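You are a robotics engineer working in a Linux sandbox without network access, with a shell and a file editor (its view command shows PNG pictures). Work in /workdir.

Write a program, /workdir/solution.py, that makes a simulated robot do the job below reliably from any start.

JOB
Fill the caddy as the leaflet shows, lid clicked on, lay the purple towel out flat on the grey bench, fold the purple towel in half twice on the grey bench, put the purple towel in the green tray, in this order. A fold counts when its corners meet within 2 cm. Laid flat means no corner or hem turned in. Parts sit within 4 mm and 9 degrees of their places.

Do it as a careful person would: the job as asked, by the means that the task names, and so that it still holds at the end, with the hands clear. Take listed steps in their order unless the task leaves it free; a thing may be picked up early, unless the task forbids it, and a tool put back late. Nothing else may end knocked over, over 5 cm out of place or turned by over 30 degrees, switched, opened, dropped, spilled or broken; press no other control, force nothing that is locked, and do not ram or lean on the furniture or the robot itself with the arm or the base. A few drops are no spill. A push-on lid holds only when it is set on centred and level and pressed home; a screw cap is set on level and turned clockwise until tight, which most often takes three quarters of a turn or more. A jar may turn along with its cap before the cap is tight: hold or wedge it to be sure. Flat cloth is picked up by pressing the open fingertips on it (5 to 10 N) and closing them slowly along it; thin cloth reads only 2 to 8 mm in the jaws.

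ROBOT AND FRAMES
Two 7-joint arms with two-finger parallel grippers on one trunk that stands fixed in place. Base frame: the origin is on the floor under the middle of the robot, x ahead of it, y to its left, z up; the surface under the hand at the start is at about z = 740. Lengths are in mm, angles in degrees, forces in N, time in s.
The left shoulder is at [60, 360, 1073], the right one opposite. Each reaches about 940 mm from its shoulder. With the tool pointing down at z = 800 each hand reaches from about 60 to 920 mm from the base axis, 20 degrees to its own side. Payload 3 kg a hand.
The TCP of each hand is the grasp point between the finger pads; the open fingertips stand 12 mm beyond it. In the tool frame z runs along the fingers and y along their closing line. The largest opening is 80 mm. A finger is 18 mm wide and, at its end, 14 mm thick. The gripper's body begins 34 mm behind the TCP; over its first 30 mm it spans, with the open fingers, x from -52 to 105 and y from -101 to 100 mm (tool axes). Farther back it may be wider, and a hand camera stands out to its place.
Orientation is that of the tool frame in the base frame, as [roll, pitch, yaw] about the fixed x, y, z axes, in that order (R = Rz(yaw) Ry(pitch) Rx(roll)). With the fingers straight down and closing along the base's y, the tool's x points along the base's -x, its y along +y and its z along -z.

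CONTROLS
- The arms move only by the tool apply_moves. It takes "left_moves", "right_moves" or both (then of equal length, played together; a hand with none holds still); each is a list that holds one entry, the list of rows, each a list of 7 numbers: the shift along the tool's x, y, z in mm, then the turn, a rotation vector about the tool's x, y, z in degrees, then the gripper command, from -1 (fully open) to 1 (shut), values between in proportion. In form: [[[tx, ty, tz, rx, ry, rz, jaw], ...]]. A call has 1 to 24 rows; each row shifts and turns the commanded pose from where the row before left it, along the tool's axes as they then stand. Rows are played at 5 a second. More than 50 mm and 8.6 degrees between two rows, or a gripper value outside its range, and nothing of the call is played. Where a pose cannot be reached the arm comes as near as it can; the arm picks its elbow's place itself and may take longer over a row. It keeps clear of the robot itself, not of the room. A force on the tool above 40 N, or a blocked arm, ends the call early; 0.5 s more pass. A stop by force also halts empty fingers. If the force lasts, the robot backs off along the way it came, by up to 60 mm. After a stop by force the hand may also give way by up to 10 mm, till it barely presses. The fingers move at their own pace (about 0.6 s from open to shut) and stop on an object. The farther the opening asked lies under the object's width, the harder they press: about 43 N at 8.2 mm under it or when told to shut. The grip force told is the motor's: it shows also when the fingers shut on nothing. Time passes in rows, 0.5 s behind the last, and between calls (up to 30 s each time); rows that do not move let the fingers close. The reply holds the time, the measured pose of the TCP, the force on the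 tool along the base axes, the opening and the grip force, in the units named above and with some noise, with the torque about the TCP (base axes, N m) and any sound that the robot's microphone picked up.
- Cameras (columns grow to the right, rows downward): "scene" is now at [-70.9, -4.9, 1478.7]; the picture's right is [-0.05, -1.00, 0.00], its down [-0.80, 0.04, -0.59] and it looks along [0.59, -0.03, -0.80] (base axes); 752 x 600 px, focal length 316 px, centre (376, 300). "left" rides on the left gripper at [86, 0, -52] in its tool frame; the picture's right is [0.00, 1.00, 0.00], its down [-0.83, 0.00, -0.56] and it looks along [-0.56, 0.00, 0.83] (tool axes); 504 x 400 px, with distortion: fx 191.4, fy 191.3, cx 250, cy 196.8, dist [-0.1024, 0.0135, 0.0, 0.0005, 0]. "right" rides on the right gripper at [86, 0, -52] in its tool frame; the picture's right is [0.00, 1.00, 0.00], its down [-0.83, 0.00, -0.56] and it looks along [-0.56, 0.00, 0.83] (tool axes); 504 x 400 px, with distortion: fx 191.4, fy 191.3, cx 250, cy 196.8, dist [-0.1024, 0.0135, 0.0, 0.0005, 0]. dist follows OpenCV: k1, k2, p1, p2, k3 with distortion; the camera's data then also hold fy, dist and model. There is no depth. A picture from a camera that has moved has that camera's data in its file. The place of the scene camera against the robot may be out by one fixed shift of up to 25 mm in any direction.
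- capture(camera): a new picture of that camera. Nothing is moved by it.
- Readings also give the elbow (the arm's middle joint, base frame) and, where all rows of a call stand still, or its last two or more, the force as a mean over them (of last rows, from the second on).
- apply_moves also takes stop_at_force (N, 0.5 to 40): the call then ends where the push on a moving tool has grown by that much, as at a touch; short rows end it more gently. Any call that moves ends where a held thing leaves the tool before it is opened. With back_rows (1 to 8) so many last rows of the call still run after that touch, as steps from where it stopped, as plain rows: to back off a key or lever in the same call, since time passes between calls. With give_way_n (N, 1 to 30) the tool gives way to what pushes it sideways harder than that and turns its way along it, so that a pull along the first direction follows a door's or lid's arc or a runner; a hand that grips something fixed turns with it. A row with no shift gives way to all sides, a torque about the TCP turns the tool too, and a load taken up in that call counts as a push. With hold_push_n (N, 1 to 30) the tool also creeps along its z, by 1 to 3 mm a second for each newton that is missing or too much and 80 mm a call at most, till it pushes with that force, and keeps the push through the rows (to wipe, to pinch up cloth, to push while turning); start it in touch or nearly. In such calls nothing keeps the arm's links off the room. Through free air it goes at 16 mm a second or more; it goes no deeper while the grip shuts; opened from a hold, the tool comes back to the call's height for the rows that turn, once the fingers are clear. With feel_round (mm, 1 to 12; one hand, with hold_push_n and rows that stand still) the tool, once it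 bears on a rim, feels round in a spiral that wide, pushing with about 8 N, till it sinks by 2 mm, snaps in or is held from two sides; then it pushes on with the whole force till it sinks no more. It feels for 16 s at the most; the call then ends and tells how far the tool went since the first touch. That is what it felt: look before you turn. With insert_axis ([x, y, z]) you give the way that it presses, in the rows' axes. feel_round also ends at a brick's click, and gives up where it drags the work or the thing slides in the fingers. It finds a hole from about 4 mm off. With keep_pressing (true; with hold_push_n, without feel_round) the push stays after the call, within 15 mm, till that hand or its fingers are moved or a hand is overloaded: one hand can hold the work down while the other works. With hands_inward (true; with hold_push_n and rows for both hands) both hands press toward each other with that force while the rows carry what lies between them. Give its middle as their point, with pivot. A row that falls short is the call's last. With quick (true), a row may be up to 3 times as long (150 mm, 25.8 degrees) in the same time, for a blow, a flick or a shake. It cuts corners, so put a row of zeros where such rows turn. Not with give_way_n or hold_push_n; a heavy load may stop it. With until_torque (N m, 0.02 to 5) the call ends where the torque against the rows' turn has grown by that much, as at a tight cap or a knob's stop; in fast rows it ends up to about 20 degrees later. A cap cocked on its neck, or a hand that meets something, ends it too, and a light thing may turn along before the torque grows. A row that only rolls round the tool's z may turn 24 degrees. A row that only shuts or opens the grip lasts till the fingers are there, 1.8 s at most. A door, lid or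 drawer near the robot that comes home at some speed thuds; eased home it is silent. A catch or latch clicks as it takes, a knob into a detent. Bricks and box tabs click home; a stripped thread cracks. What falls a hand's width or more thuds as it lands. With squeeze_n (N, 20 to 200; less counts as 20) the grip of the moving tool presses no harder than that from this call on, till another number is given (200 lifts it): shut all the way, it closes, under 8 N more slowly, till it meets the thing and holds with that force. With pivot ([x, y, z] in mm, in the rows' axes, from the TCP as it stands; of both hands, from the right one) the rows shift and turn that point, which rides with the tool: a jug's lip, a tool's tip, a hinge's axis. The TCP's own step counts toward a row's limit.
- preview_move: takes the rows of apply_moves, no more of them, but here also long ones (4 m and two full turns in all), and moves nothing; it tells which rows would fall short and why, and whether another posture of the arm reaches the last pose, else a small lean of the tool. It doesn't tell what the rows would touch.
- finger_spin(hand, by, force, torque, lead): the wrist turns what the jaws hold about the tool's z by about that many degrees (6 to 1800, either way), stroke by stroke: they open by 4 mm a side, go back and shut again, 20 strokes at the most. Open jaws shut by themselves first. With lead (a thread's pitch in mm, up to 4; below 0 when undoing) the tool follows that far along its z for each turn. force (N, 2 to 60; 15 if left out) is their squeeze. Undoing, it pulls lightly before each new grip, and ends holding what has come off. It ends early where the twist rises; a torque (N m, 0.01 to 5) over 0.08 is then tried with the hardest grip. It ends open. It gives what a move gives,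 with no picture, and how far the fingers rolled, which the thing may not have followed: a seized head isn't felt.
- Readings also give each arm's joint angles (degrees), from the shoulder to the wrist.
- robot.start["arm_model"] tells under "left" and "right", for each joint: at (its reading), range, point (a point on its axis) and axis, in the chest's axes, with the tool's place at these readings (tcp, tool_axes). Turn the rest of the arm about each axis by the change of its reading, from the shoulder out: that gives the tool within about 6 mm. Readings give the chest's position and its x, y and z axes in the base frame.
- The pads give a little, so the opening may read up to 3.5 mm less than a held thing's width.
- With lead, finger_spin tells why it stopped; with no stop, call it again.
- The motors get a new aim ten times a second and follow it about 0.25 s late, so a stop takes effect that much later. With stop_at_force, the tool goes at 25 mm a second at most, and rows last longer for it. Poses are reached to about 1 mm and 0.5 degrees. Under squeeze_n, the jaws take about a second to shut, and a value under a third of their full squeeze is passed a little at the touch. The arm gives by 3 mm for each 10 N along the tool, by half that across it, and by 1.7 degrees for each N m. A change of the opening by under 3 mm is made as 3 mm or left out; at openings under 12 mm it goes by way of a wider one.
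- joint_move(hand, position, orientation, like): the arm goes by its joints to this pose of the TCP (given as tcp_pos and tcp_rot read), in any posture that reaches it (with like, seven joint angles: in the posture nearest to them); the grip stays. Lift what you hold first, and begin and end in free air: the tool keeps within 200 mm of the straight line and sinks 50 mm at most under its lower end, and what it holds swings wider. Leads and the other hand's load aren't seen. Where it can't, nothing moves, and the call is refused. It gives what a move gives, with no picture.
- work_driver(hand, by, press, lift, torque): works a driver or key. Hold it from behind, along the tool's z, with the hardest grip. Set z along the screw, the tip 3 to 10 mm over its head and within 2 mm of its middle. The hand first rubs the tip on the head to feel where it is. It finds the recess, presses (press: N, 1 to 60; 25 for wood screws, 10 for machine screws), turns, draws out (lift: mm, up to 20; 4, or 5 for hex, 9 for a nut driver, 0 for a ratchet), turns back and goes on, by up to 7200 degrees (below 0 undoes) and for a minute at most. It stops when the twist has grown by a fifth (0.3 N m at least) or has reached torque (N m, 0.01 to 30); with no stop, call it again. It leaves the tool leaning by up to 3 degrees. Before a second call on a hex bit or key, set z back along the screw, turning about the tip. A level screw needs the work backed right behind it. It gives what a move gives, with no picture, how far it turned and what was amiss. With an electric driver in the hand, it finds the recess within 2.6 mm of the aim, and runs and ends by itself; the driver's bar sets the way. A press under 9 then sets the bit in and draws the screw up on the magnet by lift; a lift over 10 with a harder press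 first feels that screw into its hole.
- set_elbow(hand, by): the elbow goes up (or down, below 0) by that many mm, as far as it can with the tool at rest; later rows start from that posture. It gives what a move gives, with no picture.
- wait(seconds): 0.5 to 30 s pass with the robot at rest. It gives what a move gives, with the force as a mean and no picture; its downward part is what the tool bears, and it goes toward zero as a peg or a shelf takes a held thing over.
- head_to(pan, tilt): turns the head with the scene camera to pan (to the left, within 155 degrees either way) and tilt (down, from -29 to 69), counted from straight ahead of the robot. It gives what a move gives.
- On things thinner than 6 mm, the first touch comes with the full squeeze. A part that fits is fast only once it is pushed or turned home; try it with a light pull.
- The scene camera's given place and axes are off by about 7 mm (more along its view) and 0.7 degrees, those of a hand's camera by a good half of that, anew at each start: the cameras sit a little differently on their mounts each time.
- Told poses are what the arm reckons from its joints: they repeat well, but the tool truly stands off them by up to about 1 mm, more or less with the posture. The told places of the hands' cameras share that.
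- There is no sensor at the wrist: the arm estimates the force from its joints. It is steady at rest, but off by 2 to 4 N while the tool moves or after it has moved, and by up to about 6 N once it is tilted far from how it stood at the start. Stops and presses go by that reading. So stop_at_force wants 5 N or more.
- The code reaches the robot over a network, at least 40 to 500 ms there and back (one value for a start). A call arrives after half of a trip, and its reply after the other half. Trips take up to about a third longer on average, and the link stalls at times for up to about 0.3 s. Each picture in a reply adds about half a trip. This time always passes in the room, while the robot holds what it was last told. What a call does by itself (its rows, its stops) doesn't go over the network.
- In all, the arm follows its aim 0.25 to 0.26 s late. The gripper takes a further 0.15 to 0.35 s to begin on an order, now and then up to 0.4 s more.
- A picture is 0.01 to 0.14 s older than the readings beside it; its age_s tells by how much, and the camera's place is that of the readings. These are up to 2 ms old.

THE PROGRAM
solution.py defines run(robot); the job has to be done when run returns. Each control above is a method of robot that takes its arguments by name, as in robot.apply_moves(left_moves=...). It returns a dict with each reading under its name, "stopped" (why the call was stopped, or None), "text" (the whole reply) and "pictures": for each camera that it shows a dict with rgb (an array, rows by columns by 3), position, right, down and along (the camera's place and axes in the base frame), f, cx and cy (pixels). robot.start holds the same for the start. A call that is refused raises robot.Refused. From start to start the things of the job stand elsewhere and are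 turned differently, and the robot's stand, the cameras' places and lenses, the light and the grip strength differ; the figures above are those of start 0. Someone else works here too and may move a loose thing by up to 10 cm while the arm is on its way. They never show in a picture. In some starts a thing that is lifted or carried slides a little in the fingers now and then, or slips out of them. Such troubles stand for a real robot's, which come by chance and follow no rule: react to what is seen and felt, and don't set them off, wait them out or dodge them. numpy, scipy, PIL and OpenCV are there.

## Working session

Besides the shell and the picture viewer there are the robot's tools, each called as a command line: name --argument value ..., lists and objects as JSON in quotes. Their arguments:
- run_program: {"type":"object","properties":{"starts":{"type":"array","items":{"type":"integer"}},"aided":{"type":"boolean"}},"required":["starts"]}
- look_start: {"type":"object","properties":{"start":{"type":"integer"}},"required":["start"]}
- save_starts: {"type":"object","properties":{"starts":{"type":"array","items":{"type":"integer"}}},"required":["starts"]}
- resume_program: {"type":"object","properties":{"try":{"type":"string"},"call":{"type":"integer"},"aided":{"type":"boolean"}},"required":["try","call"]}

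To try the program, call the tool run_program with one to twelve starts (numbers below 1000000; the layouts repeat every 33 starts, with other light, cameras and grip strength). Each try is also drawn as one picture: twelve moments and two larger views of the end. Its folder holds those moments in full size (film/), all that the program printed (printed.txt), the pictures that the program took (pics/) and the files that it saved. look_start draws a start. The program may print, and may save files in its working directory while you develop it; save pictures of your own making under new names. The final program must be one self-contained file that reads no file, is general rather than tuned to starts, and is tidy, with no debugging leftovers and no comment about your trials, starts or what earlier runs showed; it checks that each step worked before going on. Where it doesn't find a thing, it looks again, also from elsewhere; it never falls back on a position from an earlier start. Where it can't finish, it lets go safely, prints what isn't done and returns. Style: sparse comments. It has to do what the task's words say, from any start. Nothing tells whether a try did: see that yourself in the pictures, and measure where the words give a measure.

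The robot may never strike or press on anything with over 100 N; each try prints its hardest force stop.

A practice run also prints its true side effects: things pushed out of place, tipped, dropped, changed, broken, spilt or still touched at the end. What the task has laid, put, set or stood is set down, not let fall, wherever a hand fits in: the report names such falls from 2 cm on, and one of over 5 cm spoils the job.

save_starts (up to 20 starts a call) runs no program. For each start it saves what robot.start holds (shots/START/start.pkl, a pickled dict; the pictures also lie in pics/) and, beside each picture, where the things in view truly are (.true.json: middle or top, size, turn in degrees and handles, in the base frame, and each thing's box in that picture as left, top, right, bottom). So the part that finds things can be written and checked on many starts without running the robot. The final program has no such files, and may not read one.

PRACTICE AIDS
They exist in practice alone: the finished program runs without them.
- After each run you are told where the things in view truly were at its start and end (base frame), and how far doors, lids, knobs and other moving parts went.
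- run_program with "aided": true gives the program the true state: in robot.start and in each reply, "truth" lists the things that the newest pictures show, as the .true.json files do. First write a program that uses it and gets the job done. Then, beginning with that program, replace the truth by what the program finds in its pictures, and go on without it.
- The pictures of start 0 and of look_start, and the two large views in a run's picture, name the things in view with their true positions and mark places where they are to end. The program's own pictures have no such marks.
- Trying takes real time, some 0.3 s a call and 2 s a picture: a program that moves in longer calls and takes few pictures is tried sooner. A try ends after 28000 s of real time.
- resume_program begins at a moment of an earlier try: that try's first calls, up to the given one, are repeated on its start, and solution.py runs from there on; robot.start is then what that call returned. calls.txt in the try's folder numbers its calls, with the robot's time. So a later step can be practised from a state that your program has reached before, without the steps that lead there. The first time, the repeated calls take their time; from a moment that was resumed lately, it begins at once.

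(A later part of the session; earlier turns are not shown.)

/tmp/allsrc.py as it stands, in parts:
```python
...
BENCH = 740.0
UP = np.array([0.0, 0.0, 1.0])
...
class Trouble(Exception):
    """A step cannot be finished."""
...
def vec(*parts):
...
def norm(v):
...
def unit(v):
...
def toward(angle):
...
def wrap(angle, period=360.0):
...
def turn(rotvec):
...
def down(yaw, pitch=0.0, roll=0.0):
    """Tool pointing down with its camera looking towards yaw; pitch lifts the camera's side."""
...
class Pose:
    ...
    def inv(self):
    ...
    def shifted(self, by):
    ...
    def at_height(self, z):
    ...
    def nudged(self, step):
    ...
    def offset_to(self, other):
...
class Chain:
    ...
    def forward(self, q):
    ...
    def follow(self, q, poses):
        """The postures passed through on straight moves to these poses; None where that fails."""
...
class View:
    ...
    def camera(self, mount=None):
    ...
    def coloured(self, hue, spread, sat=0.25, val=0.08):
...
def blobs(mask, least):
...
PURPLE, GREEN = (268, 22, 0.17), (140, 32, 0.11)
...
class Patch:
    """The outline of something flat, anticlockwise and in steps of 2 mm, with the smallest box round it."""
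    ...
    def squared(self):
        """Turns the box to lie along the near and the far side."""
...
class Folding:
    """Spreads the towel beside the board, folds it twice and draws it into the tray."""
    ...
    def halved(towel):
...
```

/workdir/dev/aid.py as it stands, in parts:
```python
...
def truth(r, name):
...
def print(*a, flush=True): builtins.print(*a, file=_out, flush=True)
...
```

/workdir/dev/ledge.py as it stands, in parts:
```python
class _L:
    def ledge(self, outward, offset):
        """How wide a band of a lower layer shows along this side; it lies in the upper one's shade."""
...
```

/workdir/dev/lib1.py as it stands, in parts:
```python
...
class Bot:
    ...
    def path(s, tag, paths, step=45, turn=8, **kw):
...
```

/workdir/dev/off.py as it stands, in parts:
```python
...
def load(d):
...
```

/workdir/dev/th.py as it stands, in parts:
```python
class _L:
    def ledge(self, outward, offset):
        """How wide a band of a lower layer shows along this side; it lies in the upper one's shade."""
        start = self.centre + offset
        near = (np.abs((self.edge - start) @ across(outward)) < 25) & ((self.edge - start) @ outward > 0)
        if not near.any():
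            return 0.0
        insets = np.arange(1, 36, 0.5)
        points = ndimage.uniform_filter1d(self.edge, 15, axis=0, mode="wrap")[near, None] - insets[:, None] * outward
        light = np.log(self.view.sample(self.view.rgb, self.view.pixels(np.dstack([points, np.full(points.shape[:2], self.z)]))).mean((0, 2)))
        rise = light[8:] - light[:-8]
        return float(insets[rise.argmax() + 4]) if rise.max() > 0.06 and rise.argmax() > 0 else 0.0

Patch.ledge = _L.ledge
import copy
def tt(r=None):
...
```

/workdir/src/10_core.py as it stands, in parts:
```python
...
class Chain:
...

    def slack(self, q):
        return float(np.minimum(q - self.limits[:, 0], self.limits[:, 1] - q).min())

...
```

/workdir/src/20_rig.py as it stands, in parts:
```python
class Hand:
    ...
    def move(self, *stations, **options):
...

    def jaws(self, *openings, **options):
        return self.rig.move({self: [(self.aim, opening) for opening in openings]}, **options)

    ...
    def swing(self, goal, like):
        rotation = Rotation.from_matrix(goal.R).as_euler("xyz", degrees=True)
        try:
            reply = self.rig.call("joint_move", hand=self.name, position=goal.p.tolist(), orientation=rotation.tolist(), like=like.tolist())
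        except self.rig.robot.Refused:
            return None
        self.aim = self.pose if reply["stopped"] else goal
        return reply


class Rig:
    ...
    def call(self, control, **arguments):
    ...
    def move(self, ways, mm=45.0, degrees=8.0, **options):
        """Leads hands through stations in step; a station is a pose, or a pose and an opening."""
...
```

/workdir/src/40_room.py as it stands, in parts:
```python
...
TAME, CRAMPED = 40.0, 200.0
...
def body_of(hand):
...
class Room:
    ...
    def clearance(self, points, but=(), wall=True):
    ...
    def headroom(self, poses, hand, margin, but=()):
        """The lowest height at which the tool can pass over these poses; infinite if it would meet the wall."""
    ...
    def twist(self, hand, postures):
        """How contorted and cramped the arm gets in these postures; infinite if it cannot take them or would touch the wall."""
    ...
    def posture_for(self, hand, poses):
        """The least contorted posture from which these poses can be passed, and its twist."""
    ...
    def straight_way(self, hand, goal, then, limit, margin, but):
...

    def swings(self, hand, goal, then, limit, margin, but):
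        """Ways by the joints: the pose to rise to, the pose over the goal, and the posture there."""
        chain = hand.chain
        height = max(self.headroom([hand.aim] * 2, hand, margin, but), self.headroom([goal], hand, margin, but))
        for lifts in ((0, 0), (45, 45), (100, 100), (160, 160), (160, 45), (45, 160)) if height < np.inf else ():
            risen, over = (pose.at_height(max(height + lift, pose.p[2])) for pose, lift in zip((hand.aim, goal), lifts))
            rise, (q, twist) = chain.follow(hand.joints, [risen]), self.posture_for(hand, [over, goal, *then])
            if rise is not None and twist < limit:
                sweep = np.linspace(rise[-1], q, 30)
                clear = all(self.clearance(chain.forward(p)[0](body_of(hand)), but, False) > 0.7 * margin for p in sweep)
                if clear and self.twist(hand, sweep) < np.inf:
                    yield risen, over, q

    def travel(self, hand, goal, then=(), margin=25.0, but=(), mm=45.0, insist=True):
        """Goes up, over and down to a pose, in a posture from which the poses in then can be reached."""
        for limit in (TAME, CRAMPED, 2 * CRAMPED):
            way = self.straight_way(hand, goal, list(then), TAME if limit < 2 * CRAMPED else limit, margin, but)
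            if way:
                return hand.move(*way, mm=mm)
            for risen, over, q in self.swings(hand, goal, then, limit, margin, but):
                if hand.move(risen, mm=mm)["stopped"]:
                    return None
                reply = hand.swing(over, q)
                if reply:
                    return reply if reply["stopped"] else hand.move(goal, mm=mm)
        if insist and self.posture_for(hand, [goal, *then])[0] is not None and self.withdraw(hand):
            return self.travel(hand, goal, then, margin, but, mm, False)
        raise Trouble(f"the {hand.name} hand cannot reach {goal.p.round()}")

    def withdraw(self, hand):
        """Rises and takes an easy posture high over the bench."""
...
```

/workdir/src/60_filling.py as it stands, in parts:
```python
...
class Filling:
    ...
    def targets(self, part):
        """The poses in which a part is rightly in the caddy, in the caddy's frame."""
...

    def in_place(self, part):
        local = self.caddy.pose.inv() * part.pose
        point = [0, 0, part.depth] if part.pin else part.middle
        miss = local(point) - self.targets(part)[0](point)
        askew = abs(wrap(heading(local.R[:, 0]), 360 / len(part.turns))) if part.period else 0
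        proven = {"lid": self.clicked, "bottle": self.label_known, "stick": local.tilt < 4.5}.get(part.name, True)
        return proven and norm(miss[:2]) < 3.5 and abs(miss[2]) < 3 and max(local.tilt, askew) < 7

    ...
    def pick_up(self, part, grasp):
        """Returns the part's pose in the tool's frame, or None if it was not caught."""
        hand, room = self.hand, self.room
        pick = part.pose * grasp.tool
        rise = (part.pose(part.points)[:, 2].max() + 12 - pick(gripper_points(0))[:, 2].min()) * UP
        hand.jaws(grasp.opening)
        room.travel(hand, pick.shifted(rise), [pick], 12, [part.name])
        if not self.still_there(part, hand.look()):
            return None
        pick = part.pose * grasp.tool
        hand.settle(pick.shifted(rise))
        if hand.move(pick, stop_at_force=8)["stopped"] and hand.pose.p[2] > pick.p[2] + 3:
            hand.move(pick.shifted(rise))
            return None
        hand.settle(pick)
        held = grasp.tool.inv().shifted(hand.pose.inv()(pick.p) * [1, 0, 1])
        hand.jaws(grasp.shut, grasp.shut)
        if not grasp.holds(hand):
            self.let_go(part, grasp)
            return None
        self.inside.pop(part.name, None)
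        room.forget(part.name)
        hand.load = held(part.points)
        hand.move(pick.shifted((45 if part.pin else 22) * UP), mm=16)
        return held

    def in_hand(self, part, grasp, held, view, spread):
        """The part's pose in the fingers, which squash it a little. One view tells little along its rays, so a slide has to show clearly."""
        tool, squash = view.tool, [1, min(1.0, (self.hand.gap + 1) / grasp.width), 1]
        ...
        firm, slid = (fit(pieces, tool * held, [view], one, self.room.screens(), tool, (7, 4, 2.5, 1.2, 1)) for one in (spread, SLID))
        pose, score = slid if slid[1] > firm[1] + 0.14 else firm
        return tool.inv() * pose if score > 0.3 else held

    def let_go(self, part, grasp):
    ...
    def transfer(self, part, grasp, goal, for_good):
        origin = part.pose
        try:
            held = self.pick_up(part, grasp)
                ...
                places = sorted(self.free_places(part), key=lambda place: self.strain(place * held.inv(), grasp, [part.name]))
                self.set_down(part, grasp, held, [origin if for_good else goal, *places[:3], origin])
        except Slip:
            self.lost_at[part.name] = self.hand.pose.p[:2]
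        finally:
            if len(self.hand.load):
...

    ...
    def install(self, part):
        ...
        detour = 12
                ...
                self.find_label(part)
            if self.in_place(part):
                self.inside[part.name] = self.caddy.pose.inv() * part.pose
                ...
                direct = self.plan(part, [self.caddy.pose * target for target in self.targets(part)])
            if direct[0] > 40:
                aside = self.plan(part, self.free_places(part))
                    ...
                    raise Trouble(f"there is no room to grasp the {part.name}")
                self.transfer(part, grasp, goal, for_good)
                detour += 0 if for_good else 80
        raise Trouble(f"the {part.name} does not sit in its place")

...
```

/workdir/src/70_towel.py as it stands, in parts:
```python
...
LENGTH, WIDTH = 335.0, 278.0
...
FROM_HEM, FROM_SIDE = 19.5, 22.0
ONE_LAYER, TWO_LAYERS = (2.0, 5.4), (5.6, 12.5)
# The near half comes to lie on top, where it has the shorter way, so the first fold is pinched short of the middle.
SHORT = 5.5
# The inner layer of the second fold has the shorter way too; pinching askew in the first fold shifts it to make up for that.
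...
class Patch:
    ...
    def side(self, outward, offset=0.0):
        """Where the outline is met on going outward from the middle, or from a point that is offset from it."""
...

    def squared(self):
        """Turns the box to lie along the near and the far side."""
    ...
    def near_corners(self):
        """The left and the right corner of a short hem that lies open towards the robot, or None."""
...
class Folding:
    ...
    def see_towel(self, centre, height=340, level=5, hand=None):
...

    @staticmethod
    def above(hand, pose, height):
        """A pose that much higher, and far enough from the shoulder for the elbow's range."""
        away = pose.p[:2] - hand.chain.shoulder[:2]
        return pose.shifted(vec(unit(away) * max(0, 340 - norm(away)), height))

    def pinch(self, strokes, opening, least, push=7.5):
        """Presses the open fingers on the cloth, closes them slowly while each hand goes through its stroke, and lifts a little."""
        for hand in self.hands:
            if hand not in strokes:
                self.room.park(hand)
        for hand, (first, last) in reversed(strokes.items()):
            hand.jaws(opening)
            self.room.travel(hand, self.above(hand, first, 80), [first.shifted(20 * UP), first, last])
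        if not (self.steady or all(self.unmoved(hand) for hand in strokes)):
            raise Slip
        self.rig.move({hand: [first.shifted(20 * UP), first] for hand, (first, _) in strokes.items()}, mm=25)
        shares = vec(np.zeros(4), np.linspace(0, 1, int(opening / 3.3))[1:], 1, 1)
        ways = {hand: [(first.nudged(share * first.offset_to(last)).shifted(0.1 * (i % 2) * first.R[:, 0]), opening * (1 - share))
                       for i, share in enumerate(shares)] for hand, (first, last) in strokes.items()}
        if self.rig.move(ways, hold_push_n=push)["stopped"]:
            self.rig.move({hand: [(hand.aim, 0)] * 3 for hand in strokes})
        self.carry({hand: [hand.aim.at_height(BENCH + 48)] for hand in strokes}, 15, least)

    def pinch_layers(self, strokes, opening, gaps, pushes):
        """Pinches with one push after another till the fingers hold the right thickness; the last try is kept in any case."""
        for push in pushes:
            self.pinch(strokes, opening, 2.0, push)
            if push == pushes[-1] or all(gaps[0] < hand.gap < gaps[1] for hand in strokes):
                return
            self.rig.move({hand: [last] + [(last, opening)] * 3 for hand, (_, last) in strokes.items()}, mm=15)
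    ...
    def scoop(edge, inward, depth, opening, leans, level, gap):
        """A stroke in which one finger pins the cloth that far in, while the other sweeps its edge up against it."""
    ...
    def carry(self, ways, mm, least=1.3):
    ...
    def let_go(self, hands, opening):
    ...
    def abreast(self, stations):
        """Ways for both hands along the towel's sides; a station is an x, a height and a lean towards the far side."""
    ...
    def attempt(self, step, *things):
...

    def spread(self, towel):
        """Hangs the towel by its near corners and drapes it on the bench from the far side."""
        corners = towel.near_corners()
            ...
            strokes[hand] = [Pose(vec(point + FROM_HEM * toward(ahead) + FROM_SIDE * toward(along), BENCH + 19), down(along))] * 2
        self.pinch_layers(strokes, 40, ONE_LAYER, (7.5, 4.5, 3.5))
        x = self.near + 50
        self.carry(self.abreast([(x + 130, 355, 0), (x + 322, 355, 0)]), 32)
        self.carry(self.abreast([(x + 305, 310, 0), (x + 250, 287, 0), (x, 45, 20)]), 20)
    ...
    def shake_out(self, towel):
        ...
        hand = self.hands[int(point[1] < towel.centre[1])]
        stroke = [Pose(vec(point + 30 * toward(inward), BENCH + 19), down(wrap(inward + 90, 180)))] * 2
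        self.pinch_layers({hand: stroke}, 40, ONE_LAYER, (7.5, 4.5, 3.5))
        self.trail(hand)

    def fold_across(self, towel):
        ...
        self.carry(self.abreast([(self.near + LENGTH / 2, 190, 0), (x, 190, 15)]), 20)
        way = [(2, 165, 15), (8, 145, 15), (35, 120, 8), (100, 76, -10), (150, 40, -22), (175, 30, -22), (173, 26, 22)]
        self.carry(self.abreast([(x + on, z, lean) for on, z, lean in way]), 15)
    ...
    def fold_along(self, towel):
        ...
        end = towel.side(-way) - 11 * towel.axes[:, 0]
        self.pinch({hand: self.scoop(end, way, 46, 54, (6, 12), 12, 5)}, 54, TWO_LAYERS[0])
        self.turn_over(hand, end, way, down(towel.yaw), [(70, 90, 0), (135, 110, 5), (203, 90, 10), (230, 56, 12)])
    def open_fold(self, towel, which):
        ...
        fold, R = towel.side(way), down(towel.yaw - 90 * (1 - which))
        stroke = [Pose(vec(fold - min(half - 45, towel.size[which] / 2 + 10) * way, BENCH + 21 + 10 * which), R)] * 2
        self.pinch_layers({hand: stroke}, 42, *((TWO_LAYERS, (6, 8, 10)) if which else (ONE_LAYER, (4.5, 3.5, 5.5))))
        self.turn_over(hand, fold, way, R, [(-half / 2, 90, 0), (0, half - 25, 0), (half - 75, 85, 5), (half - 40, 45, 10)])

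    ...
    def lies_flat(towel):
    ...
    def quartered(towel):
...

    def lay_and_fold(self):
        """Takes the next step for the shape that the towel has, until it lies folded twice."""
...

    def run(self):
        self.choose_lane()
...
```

View /workdir/pics/a.png

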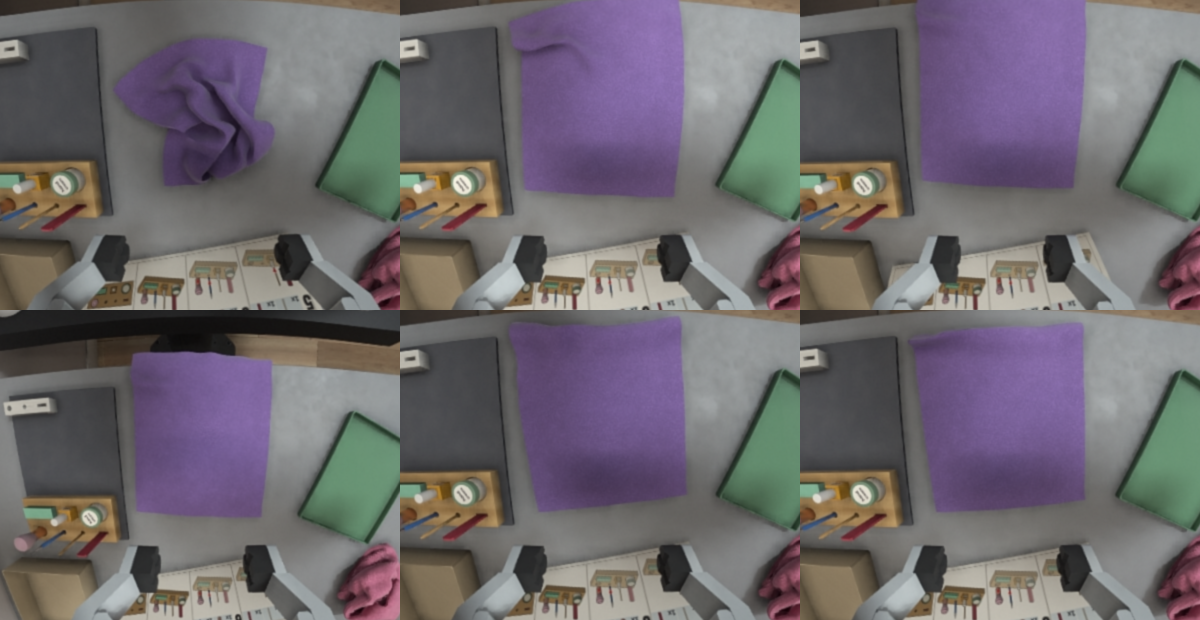

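```bash
cd /workdir && cat > dev/jm.py <<'EOF'
import sys; sys.path.insert(0,'/workdir/dev')
from off import *
import re
rows=[]; ref=[]
for d in sorted(glob.glob('/workdir/runs/0[3-9]*')):
    try: L=open(d+'/out.txt').read().split('\n')
    except: continue
    last={}; tl=0
    for l in L:
        if 'REFUSED joint' in l and 'r' in last: ref.append((d[14:],*last['r']))
        m=re.match(r'#(\d+) (.*?) t=([\d.]+)',l)
        if not m: continue
        t=float(m.group(3))
        for h,p,q in re.findall(r'\| (\w) p(\[.*?\]) .*?q(\[.*?\])',l):
            p,q=np.array(eval(p)),np.array(eval(q))
            if ' joint' in m.group(2) and h in last and h=='r' and 'STOP' not in l: rows.append((d[14:],int(m.group(1)),t-tl,last[h][0],last[h][1],p,q))
            last[h]=(p,q)
        tl=t
dq=np.array([np.abs(r[6]-r[4]) for r in rows]); T=np.array([r[2] for r in rows]); dp=np.array([norm(r[5]-r[3]) for r in rows])
from scipy.optimize import least_squares
def model(x): return x[0]+np.maximum((dq*np.abs(x[1:8])).max(1),dp*x[8])
x=least_squares(lambda x:model(x)-T,[1]+[.02]*7+[.005],loss='cauchy',f_scale=.2).x; print(len(rows),x*1000)
e=T-model(x); print(np.percentile(e,[5,25,50,75,90,95,99]))
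sh=np.array([60,-360])
for i in np.argsort(-e)[:22]: r=rows[i]; print(r[0],r[1],'%.1f +%.1f'%(r[2],e[i]),'reach %d z%d -> %d z%d'%(norm(r[3][:2]-sh),r[3][2],norm(r[5][:2]-sh),r[5][2]),r[4].tolist(),r[6].tolist())
print('refused from'); seen=set()
for d,p,q in ref:
    k=(d,tuple(q//12))
    if k not in seen: seen.add(k); print(d,'reach %d z%d'%(norm(p[:2]-sh),p[2]),q.tolist())
pickle.dump((rows,e,ref),open('/tmp/jm.pkl','wb'))
EOF
python3 dev/jm.py | sed 's/, /,/g' | cut -c1-170; grep -E 'PLAN block|^#(6[89]|7[0-9]) ' runs/088_start2/out.txt | sed -E 's/ f\[[^]]*\]//g; s/ real.*//' | cut -c1-170 | head -24
```

```text
307 [858.2  28.7  30.2  28.5  -4.2  23.6  21.8  23.5   3.9]
[-0.1 -0.1 -0.   0.1  0.2  0.3  1.2]
044_start31 223 6.8 +2.0 reach 392 z944 -> 389 z944 [51,-17,-18,162,-84,46,-56] [-44,-41,86,148,-1,52,110]
044_start24 345 5.7 +1.6 reach 291 z817 -> 480 z816 [-96,-33,108,169,86,17,10] [9,18,-6,149,-14,-2,18]
044_start31 369 4.9 +1.3 reach 200 z918 -> 480 z919 [-5,-29,-1,170,4,68,-174] [90,16,-71,146,89,3,-65]
088_start31 207 4.9 +1.2 reach 199 z917 -> 480 z918 [-8,-28,3,170,6,68,-176] [90,16,-71,146,91,4,-66]
088_start2 381 5.3 +1.0 reach 387 z977 -> 478 z978 [-5,-21,16,158,63,54,55] [114,40,-96,150,111,21,107]
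054_start5 96 7.1 +0.8 reach 402 z978 -> 479 z978 [-77,-45,71,157,21,37,64] [113,42,-99,150,83,31,-50]
050_start24 142 5.0 +0.7 reach 368 z817 -> 479 z817 [-106,-37,113,158,70,20,23] [9,18,-6,149,-15,-1,19]
036_start13 22 4.6 +0.7 reach 590 z1002 -> 437 z853 [11,23,30,100,2,76,40] [35,6,5,149,-2,24,-89]
044_start31 447 3.4 +0.6 reach 320 z850 -> 394 z846 [-31,-16,80,171,60,8,-190] [8,2,12,157,-1,20,-124]
047_start76 62 3.0 +0.5 reach 670 z1041 -> 460 z839 [31,35,22,74,3,86,50] [78,15,-36,144,22,25,112]
045_start13 89 5.1 +0.5 reach 276 z861 -> 479 z861 [-65,-64,90,174,82,53,-157] [6,14,0,132,1,45,4]
088_start2 391 7.4 +0.4 reach 478 z887 -> 405 z888 [99,50,-78,147,134,29,94] [10,-5,-4,163,-7,11,-168]
054_start24 79 4.0 +0.3 reach 291 z830 -> 346 z949 [-4,-4,-9,171,-97,39,-20] [-53,-39,89,137,15,82,-45]
044_start9 254 2.5 +0.3 reach 402 z874 -> 496 z921 [-15,-3,40,157,33,23,-5] [31,13,-5,123,11,63,19]
044_start31 229 4.2 +0.3 reach 389 z849 -> 385 z850 [-56,-57,107,147,24,44,100] [11,1,1,157,29,25,60]
044_start32 180 4.0 +0.3 reach 490 z1028 -> 366 z1028 [90,46,-103,130,48,71,106] [-3,-6,-4,130,-5,91,-6]
035_start11 76 2.9 +0.3 reach 362 z827 -> 584 z1001 [-6,4,40,163,-8,14,-48] [37,20,-6,100,12,78,26]
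047_start76 41 3.0 +0.3 reach 605 z1001 -> 459 z838 [38,23,-1,96,12,78,33] [79,15,-37,144,22,25,112]
044_start9 143 3.3 +0.3 reach 528 z917 -> 544 z892 [-11,8,21,141,67,7,-86] [8,18,-1,120,2,51,6]
044_start9 130 2.6 +0.3 reach 260 z940 -> 529 z940 [-41,-35,18,171,39,63,-142] [-15,4,23,142,59,12,-79]
036_start20 36 2.6 +0.3 reach 372 z832 -> 590 z1001 [-4,4,46,161,-11,17,-8] [42,20,-6,99,14,77,30]
088_start31 371 3.2 +0.3 reach 352 z833 -> 604 z1001 [-2,4,49,157,15,31,-58] [42,23,-6,95,14,79,31]
refused from
044_start13 reach 259 z940 [-33,-42,34,172,51,69,-144]
044_start24 reach 258 z941 [-34,-43,35,172,52,70,-144]
044_start31 reach 392 z844 [49,5,-17,157,-98,40,-32]
045_start13 reach 259 z939 [-34,-42,34,172,52,69,-145]
050_start24 reach 295 z824 [-30,-3,21,167,-42,28,-35]
050_start24 reach 429 z1053 [12,-19,1,142,0,57,12]
050_start24 reach 259 z881 [13,-20,-15,172,25,45,-141]
050_start24 reach 259 z923 [10,-30,-14,171,20,54,-135]
050_start24 reach 256 z881 [2,-20,-5,172,32,48,-148]
050_start24 reach 256 z919 [0,-28,-5,171,27,56,-143]
050_start24 reach 260 z919 [-20,-32,20,172,43,58,-139]
050_start5 reach 260 z939 [-34,-42,35,172,51,69,-144]
054_start24 reach 298 z824 [-1,-2,-8,167,-46,28,-32]
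054_start24 reach 258 z939 [-34,-42,34,172,51,69,-144]
054_start5 reach 403 z818 [-114,-38,116,157,26,10,72]
054_start5 reach 403 z918 [-87,-40,85,159,23,26,67]
054_start5 reach 402 z978 [-77,-45,71,157,21,37,64]
088_start13 reach 259 z940 [-33,-42,34,172,51,69,-144]
088_start2 reach 288 z965 [154,32,-123,152,-160,-33,31]
088_start2 reach 288 z969 [156,31,-124,151,-164,-33,35]
088_start2 reach 241 z831 [128,21,-90,162,-135,-15,12]
088_start2 reach 429 z1053 [12,-19,0,142,0,57,12]
088_start2 reach 258 z939 [-35,-42,35,172,52,69,-145]
088_start31 reach 260 z923 [5,-29,-8,171,23,55,-138]
088_start31 reach 263 z920 [-18,-32,19,172,42,57,-136]
>> PLAN block 40 ('163/21', '90/22', 24, array([ 0.,  0., 30.]))
#69 block pick_up apply  t=99.0  | r p[311.4, -220.2, 797.2] gap 34.7 gf 0 q[3, 5, 20, 165, -114, 17, -28] e-325
#70 block pick_up apply  t=99.9  | r p[311.8, -218.9, 797.0] gap 34.7 gf 0 q[3, 5, 21, 165, -113, 17, -28] e-326
#71 block pick_up apply  t=100.7  | r p[311.9, -219.0, 797.9] gap 34.7 gf 0 q[3, 5, 21, 165, -113, 17, -28] e-325
#72 block pick_up apply {'stop_at_force': 8} t=102.3  | r p[312.4, -219.3, 773.4] gap 34.7 gf 0 q[3, 12, 21, 163, -120, 21, -21] e-323
#73 block pick_up apply  t=103.3  | r p[311.8, -219.5, 776.1] gap 34.7 gf 0 q[3, 11, 21, 163, -119, 21, -22] e-322
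#74 block pick_up apply  t=104.2  | r p[312.0, -219.4, 776.8] gap 34.7 gf 0 q[3, 10, 21, 163, -119, 20, -22] e-324
#75 block pick_up apply  t=105.8  | r p[311.9, -219.4, 777.0] gap 19.0 gf 8 q[3, 10, 21, 163, -119, 20, -22] e-324
#76 block pick_up apply  t=106.8  | r p[311.8, -219.4, 795.9] gap 19.0 gf 8 q[3, 5, 20, 165, -114, 18, -28] e-325
#77 block carry apply  t=111.7  | r p[311.8, -219.0, 965.5] gap 19.0 gf 9 q[154, 32, -123, 152, -160, -33, 31] e-240
#78 block carry apply  t=112.7  | r p[312.0, -219.6, 969.1] gap 19.0 gf 8 q[156, 31, -124, 151, -164, -33, 35] e-247
#79 block carry apply  t=113.7  | r p[312.6, -216.5, 970.1] gap 19.0 gf 8 q[156, 31, -124, 151, -163, -33, 35] e-247
>> PLAN block 40 ('163/21', '90/22', 24, array([ 0.,  0., 30.]))
>> PLAN block 29 ('73/52', '45/52', 70, array([ 0.,  0., 30.]))
>> PLAN block 48 ('-105/-15', '0/-14', 70, array([ 0. ,  0. , 29.4]))
>> PLAN block 29 ('-15/-29', '-90/-29', 24, array([ 0. ,  0. , 30.4]))
>> PLAN block 90 ('74/42', '179/41', 70, array([ 0. ,  0. , 30.4]))
>> PLAN block 7 ('-15/11', '0/12', 24, array([ 0. , 18. , 29.1]))
>> PLAN block 106 ('-90/41', '179/41', 70, array([ 0. ,  0. , 30.4]))
>> PLAN block 0 ('0/0', '0/0', 24, array([ 0. ,  0. , 27.5]))
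>> PLAN block 96 ('-89/42', '179/41', 70, array([ 0. ,  0. , 30.4]))
>> PLAN block 0 ('0/0', '0/0', 24, array([ 0. ,  0. , 27.5]))
```

```bash
cd /workdir; for d in runs/088*; do echo $d $(stat -c '%w %y' $d/out.txt | cut -c12-19,47-55) $(grep -o 'real [0-9]*' $d/out.txt | tail -1); done; nproc; cat > dev/lg.py <<'EOF'
import sys; sys.path.insert(0,'/workdir/dev')
from off import *
exec(open('/workdir/dev/ledge.py').read())
out=[]
for d in sorted(glob.glob('/workdir/runs/0[4-9]*')):
    try: V=load(d)
    except Exception as e: continue
    for v in V:
        t=v.truth.get('purple towel')
        if not t or 'see_towel' not in v.tag or not .45<t['lies_open']<.58 or v.camera().p[2]>1010: continue
        b=blobs(v.coloured(*PURPLE),1500)
        p=Patch(v,b[0],748).squared()
        if not Folding.halved(p): continue
        c=np.array(t['own_corners']); loc=(c[:,:2]-p.centre)@p.axes; xs=[]
        for sd in(-1,1):
            i=np.flatnonzero(loc[:,1]*sd>0)
            if len(i)!=2: break
            xs.append(loc[[1,0,2,3]][0,0]*0+ (loc[i[np.argmax(c[i,2]+1e-3*loc[i,0])],0]-loc[i[np.argmin(c[i,2]+1e-3*loc[i,0])],0]))
        else: out.append((np.round(xs).tolist(),[p.ledge(-p.axes[:,0],k*p.axes[:,1]) for k in(-108,108)],d[14:]))
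for o in sorted(out,key=lambda o:o[0][1]): print(o[0],o[1],end=' ; ')
EOF
python3 dev/lg.py | sed 's/\.0//g; s/, /,/g'
```

```text
runs/088_start13 08:56:39 09:15:32 real 1133
runs/088_start2 08:56:40 10:01:50 real 3910
runs/088_start31 08:56:40 09:28:30 real 1910
2
[-11,-13] [0,0] ; [-11,-13] [4,0] ; [-10,-12] [0,0] ; [-11,-11] [4.5,0] ; [6,-11] [0,0] ; [6,-11] [0,0] ; [3,-10] [0,0] ; [13,-9] [6.5,0] ; [-8,-8] [0,0] ; [-6,-8] [0,0] ; [-7,-6] [0,0] ; [10,-4] [9,0] ; [-6,-4] [0,0] ; [-12,-1] [9.5,0] ; [3,-1] [0,0] ; [4,1] [0,0] ; [13,1] [8,0] ; [-0,1] [0,0] ; [12,3] [8.5,3.5] ; [6,3] [0,0] ; [9,4] [8.5,4.5] ; [10,4] [7,5] ; [-13,4] [10.5,3.5] ; [13,5] [10,5] ; [-13,6] [0,0] ; [8,7] [6,7.5] ; [8,7] [4.5,5.5] ; [-3,7] [0,0] ; [29,9] [25,9.5] ; [-10,10] [0,4] ; [-10,10] [0,4.5] ; [2,10] [0,8.5] ; [9,10] [7.5,7.5] ; [-5,11] [0,8.5] ; [11,11] [10,12.5] ; [7,11] [4.5,10] ; [9,11] [7,11] ; [10,11] [7,10.5] ; [25,13] [22.5,14.5] ; [4,13] [3.5,11] ; [13,14] [0,0] ; [9,14] [6.5,11.5] ; [-12,15] [0,0] ; [8,16] [0,0] ; [1,17] [0,0] ; [15,18] [0,0] ; [9,19] [0,0] ; [26,23] [23.5,18.5] ; [42,42] [0,0] ; 
```

```bash
cd /workdir && python3 - <<'EOF'
def sub(p,a,b,n=1):
    s=open(p).read(); assert s.count(a)>=1,(p,a); open(p,'w').write(s.replace(a,b) if n==0 else s.replace(a,b,n))
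# --- swings
sub('src/20_rig.py','''        rotation = Rotation.from_matrix(goal.R).as_euler("xyz", degrees=True)
        try:
            reply = self.rig.call("joint_move", hand=self.name, position=goal.p.tolist(), orientation=rotation.tolist(), like=like.tolist())
        except self.rig.robot.Refused:
            return None
        self.aim = self.pose if reply["stopped"] else goal
        return reply
''','''        """Goes by the joints, in short legs: on a long one the arm may make a detour that does not heed the room."""
        postures = np.linspace(self.joints, like, int(np.abs(like - self.joints).max() // 75) + 2)[1:]
        for pose, q in zip([self.chain.forward(q)[0] for q in postures[:-1]] + [goal], postures):
            rotation = Rotation.from_matrix(pose.R).as_euler("xyz", degrees=True)
            try:
                reply = self.rig.call("joint_move", hand=self.name, position=pose.p.tolist(), orientation=rotation.tolist(), like=q.tolist())
            except self.rig.robot.Refused:
                return None
            self.aim = self.pose if reply["stopped"] else pose
            if reply["stopped"]:
                break
        return reply
''')
sub('src/20_rig.py','''    def slack(self, q):''','''    def roomy(self, pose, reach=340.0):
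        """The nearest pose that is far enough from the shoulder for the elbow's range and for the hand to turn."""
        away = pose.p[:2] - self.shoulder[:2]
        return pose.shifted(vec(unit(away) * max(0, reach - norm(away)), 0))

    def slack(self, q):''')
s=open('src/40_room.py').read()
a=s.index('    def swings('); b=s.index('        if insist and self.posture_for')
s=s[:a]+'''    def swings(self, hand, goal, then, limit, margin, but):
        """Ways by the joints: the poses that lead to the swing, those from its end to the goal, and the posture at its end."""
        chain = hand.chain
        for reach, lifts in itertools.product((340, 0), ((0, 0), (45, 45), (100, 100), (160, 160), (160, 45), (45, 160))):
            ends = [[pose, chain.roomy(pose, reach)] for pose in (hand.aim, goal)]
            height = max(self.headroom(end, hand, margin, but) for end in ends)
            if height == np.inf or reach == 0 and all(norm(chain.roomy(pose).p - pose.p) < 1 for pose, _ in ends):
                continue
            ends = [[pose.at_height(max(height + lift, pose.p[2])) for pose in end] for end, lift in zip(ends, lifts)]
            out, back = ends[0], [*ends[1][::-1], goal]
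            rise, (q, twist) = chain.follow(hand.joints, out), self.posture_for(hand, [*back, *then])
            if rise is not None and twist < limit:
                sweep = np.linspace(rise[-1], q, 30)
                clear = all(self.clearance(chain.forward(p)[0](body_of(hand)), but, False) > 0.7 * margin for p in sweep)
                if clear and self.twist(hand, sweep) < np.inf:
                    yield out, back, q

    def travel(self, hand, goal, then=(), margin=25.0, but=(), mm=45.0, insist=True):
        """Goes up, over and down to a pose, in a posture from which the poses in then can be reached."""
        for limit in (TAME, CRAMPED, 2 * CRAMPED):
            way = self.straight_way(hand, goal, list(then), TAME if limit < 2 * CRAMPED else limit, margin, but)
            if way:
                return hand.lead(way, mm)
            for out, back, q in self.swings(hand, goal, then, limit, margin, but):
                if hand.lead(out, mm)["stopped"]:
                    return None
                reply = hand.swing(back[0], q)
                if reply:
                    return reply if reply["stopped"] else hand.lead(back, mm)
'''+s[b:]
open('src/40_room.py','w').write(s)
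sub('src/20_rig.py','''    def jaws(self,''','''    def lead(self, poses, mm):
        """Moves through those of the poses that differ from the one before."""
        poses = [pose for before, pose in zip([self.aim, *poses], poses) if norm(before.offset_to(pose)) > 0.2]
        return self.move(*poses, mm=mm) if poses else {"stopped": None}

    def jaws(self,''')
# --- filling
sub('src/60_filling.py','''        pose, score = slid if slid[1] > firm[1] + 0.14 else firm
        return tool.inv() * pose if score > 0.3 else held
''','''        if slid[1] < max(0.3, firm[1] + 0.14):
            return tool.inv() * firm[0] if firm[1] > 0.3 else held
        pose, mark = tool.inv() * slid[0], part.middle * (not part.pin)
        shift, ray = pose(mark) - held(mark), unit(held(mark) - tool.inv()(view.camera().p))
        R = turn(held.offset_to(pose)[3:] * [1, 0.3, 1]) @ held.R
        return Pose(pose(mark) - 0.75 * (shift @ ray) * ray - R @ mark, R)
''')
sub('src/60_filling.py','One view tells little along its rays, so a slide has to show clearly.','One view tells little along its rays, so little is made of that.')
sub('src/60_filling.py','''    def in_place(self, part):
        local = self.caddy.pose.inv() * part.pose
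        point = [0, 0, part.depth] if part.pin else part.middle
        miss = local(point) - self.targets(part)[0](point)
''','''    def in_place(self, part, within):
        local = self.caddy.pose.inv() * part.pose
        miss = local(part.middle) - self.targets(part)[0](part.middle)
''')
sub('src/60_filling.py','''"bottle": self.label_known, "stick": local.tilt < 4.5}.get(part.name, True)
        return proven and norm(miss[:2]) < 3.5''','''"bottle": self.label_known}.get(part.name, True)
        return proven and norm(miss[:2]) < within''')
sub('src/60_filling.py','if self.in_place(part):','if self.in_place(part, 4.1 - 0.1 * tries_left):')
sub('src/60_filling.py','''        origin = part.pose
        try:''','''        """Moves a part to a goal, and tells whether it had to be set down elsewhere for want of a way."""
        origin = part.pose
        try:''')
sub('src/60_filling.py','''[origin if for_good else goal, *places[:3], origin])
''','''[origin if for_good else goal, *places[:3], origin])
                return for_good
''')
sub('src/60_filling.py','''                self.let_go(part, grasp)

    def make_room''','''                self.let_go(part, grasp)
        return False

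    def make_room''')
sub('src/60_filling.py','''            if direct[0] > 40:''','''            if direct[0] > min(40, 28 + detour):''')
sub('src/60_filling.py','''                self.transfer(part, grasp, goal, for_good)
                detour += 0 if for_good else 80''','''                detour += 80 * (not for_good) - 30 * self.transfer(part, grasp, goal, for_good)''')
# --- towel
T='src/70_towel.py'
sub(T,'SHORT = 5.5','SHORT = 4.5')
sub(T,'''    @staticmethod
    def above(hand, pose, height):
        """A pose that much higher, and far enough from the shoulder for the elbow's range."""
        away = pose.p[:2] - hand.chain.shoulder[:2]
        return pose.shifted(vec(unit(away) * max(0, 340 - norm(away)), height))
''','''    @staticmethod
    def above(hand, pose, height):
        return hand.chain.roomy(pose).shifted(height * UP)
''')
s=open(T).read()
a=s.index('        shares = vec(np.zeros(4)'); b=s.index('        self.carry({hand: [hand.aim.at_height(BENCH + 48)]')
s=s[:a]+'''        shares = vec(np.zeros(5), np.linspace(0, 1, int(opening / 3.3))[1:], 1, 1)
        for _ in range(4):
            ways = {}
            for hand, (first, last) in strokes.items():
                poses = [first.nudged(share * first.offset_to(last)).shifted(0.1 * (i % 2) * first.R[:, 0]) for i, share in enumerate(shares)]
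                ways[hand] = [(pose.shifted((hand.aim.p - poses[0].p) * UP), opening * (1 - share)) for pose, share in zip(poses, shares)]
            if not self.rig.move(ways, hold_push_n=push)["stopped"]:
                break
            shares = shares[shares >= 1 - min(hand.gap for hand in strokes) / opening]
'''+s[b:]
s=s.replace('np.zeros(5), np.linspace','np.zeros(4), np.linspace')
a=s.index('    def pinch_layers'); b=s.index('    @staticmethod\n    def scoop(')
s=s[:a]+s[b:]
s=s.replace('''        self.pinch_layers(strokes, 40, ONE_LAYER, (7.5, 4.5, 3.5))
        x = self.near + 50
''','''        self.pinch(strokes, 40, 2.0)
        x = self.near + 50
        if reverse:
            self.carry(self.abreast([(x + 70, 355, 0)]), 32)
            self.carry(self.abreast([(x + 85, 310, 0), (x + 140, 285, 0), (x + 230, 150, -10), (x + 230, 48, -15)]), 20)
            return self.let_go(self.hands, 45)
''').replace('''    def spread(self, towel):
        """Hangs the towel by its near corners and drapes it on the bench from the far side."""''','''    def spread(self, towel, reverse):
        """Hangs the towel by its near corners and drapes it from the far side; in reverse, that brings its other hem to the front."""''')
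s=s.replace('''        stroke = [Pose(vec(point + 30 * toward(inward), BENCH + 19), down(wrap(inward + 90, 180)))] * 2
        self.pinch_layers({hand: stroke}, 40, ONE_LAYER, (7.5, 4.5, 3.5))
''','''        self.pinch({hand: [Pose(vec(point + 30 * toward(inward), BENCH + 19), down(wrap(inward + 90, 180)))] * 2}, 40, 2.5)
''')
s=s.replace('''        stroke = [Pose(vec(fold - min(half - 45, towel.size[which] / 2 + 10) * way, BENCH + 21 + 10 * which), R)] * 2
        self.pinch_layers({hand: stroke}, 42, *((TWO_LAYERS, (6, 8, 10)) if which else (ONE_LAYER, (4.5, 3.5, 5.5))))
''','''        place = Pose(vec(fold - min(half - 45, towel.size[which] / 2 + 10) * way, BENCH + 21 + 10 * which), R)
        for push in (6, 8, 10) if which else (4.5, 3.5, 5.5):
            self.pinch({hand: [place] * 2}, 42, 2.0, push)
            if (hand.gap > ONE_LAYER) == which:
                break
            hand.move(place, *[(place, 42)] * 3, mm=15)
            self.steady = True
        else:
            raise Slip
''')
s=s.replace('ONE_LAYER, TWO_LAYERS = (2.0, 5.4), (5.6, 12.5)','ONE_LAYER = 5.5').replace('54, TWO_LAYERS[0])','54, ONE_LAYER)')
s=s.replace('''[(2, 165, 15), (8, 145, 15), (35, 120, 8), (100, 76, -10), (150, 40, -22), (175, 30, -22), (173, 26, 22)]''','''[(15, 168, 15), (58, 140, 12), (112, 86, -5), (154, 42, -22), (175, 30, -22), (173, 26, 22)]''')
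led=open('dev/ledge.py').read().replace('class _L:\n','').replace('Patch.ledge = _L.ledge\n','')
s=s.replace('    def squared(self):',led+'    def squared(self):')
a=s.index('    def lay_and_fold'); b=s.index('    def run(self)')
s=s[:a]+'''    @staticmethod
    def even(strip):
        """Whether the upper hem reaches out to the lower one. The left corners have the least to spare in the second fold."""
        return all(strip.ledge(-strip.axes[:, 0], y * strip.axes[:, 1]) < most for y, most in ((108, 7), (-108, 12)))

    def lay_and_fold(self):
        """Takes the next step for the shape that the towel has, until it lies folded twice."""
        views = [(LENGTH / 2, 0, 340, 5), (135, 0, 260, 8), (135, -65, 260, 12)]
        folds = spreads = 0
        for rounds in range(20):
            x, y, height, level = views[folds]
            towel = self.see_towel(vec(self.near + x, self.middle + y), height, level)
            if folds == 2 and self.quartered(towel):
                return towel
            if folds and self.halved(towel) and (folds == 2 or rounds > 10 or self.even(towel)):
                self.attempt(self.fold_along, towel)
                folds = 2
            elif self.lies_flat(towel):
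                self.attempt(self.fold_across, towel)
                folds, spreads = 1, 0
            elif folds and towel.size[folds - 1] < 0.65 * (LENGTH, WIDTH)[folds - 1]:
                folds -= self.attempt(self.open_fold, towel, folds - 1)
            else:
                # A hem that is turned under comes out only when it hangs free.
                reverse = spreads >= (1 if towel.size[0] < LENGTH - 14 else 2)
                done = self.attempt(self.spread, towel, reverse) and towel.near_corners()
                folds, spreads = 0, (0 if reverse else spreads + 1) if done else 0
        raise Trouble("the towel could not be laid flat and folded")

'''+s[b:]
open(T,'w').write(s)
s=open('dev/th.py').read(); s=s[s.index('import copy'):]; open('dev/th.py','w').write(s)
EOF
sed -n 1,200p dev/sim.py | cut -c1-200
```

```text
"""sim.py layouts: planner-only dry run with true poses"""
from shapes import *
import p1,time,sys
from p1 import ypr
class Robot:
    class Refused(Exception): pass
    def __init__(self,s):
        self.start=pickle.load(open('/workdir/shots/%d/start.pkl'%s,'rb')); self.st=dict(self.start); self.n=self.nj=0; self.rng=np.random.default_rng(s); self.width=0; self.bad=0
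        self.ch={h:Chain(self.start['arm_model'][h],np.array(self.start['chest position'])) for h in ('left','right')}
        self.P={h:pose_of(self.st,h) for h in self.ch}
    def put(self,h,p,q=None):
        self.P[h]=p; q,e=self.ch[h].converge(self.st[h+'_joint angles'] if q is None else q,p,rounds=4)
        self.bad+=e>3 or self.ch[h].slack(q)<-1
        self.st[h+'_tcp_pos']=p.p.tolist(); self.st[h+'_tcp_rot']=Rotation.from_matrix(p.R).as_euler('xyz',degrees=True).tolist(); self.st[h+'_joint angles']=q.tolist()
    def apply_moves(self,**k):
        for h in self.ch:
            for r in k.get(h+'_moves',[[]])[0]:
                self.put(h,self.P[h]*Pose(r[:3],turn(r[3:6])))
                o=40*(1-r[6]); self.st[h+'_finger_gap']=max(o,self.width-1); self.st[h+'_grasp_force']=20*(o<self.width-1)
            if h+'_moves' in k and norm(np.sum(k[h+'_moves'][0],0)[:3])>60:
                q=np.array(self.st[h+'_joint angles']); d=self.rng.normal(0,3); q2=self.ch[h].converge(q+[d,0,-d,0,0,0,0],self.P[h],rounds=4)[0]
                if self.ch[h].slack(q2)>0: self.st[h+'_joint angles']=q2.tolist()
        if 'hold_push_n' in k: self.P['right']=self.P['right']*Pose([0,0,.3*k['hold_push_n']])
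        self.n+=1; return dict(self.st,stopped=None,text='snap')
    def joint_move(self,hand,position,orientation,like):
        self.nj+=1; self.put(hand,Pose(position,Rotation.from_euler('xyz',orientation,degrees=True).as_matrix()),like); return dict(self.st,stopped=None,text='')
def go(s):
    F=p1.setup(s); R=Robot(s); F.hand.rig.robot=R; out=[]; t0=time.time()
    Hand.look=lambda self:types.SimpleNamespace(tool=self.pose)
    F.survey=lambda:0; F.review=lambda *a:0; F.track_caddy=lambda *a:True; F.measure=lambda p,v:(p.pose,.8); F.in_hand=lambda p,g,h,v,s:h; F.disturbed=lambda:[]
    def lab(p): F.label_known=True
    F.find_label=lab; pk,pl,ins=F.pick_up,F.plan,F.install
    def pick(p,g):
        R.width=g.width; pick=p.pose*g.tool
        if F.c>22: out.append('%s c%d %s%s'%(p.name,F.c,ypr(pick.R),' w%d'%g.width if p.name=='block' else ''))
        return pk(p,g)
    def plan(p,goals):
        r=pl(p,goals); F.c=min(r[0],999) if goals[0].p[0]>510 else min(F.c,r[0]+20); return r
    mr=F.make_room
    F.make_room=lambda p:(out.append('ROOM for '+p.name),mr(p))[1]
    def install(p):
        try: ins(p)
        except Trouble as e: out.append('[%s: %s]'%(p.name,str(e)[:44])); raise
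    F.pick_up,F.plan,F.install=pick,plan,install; w=F.room.withdraw
    F.room.withdraw=lambda h:(out.append('WITHDRAW'),w(h))[1]
    try: F.room.park(F.hand.rig.left); F.run(); F.room.park(F.hand)
    except Trouble as e: out.append('FAILED '+str(e))
    return '%d j%d%s %s %.0fs'%(s,R.nj,' BAD%d'%R.bad if R.bad else '',' | '.join(out),time.time()-t0)
if __name__=='__main__':
    from multiprocessing import Pool
    for l in Pool(2).imap(go,[int(a) for a in sys.argv[1:]] or [s for s in range(33) if s!=15]): print(l,flush=True)Traceback (most recent call last):
  File "<stdin>", line 24, in <module>
  File "<stdin>", line 2, in sub
AssertionError: ('src/20_rig.py', '    def slack(self, q):')
```

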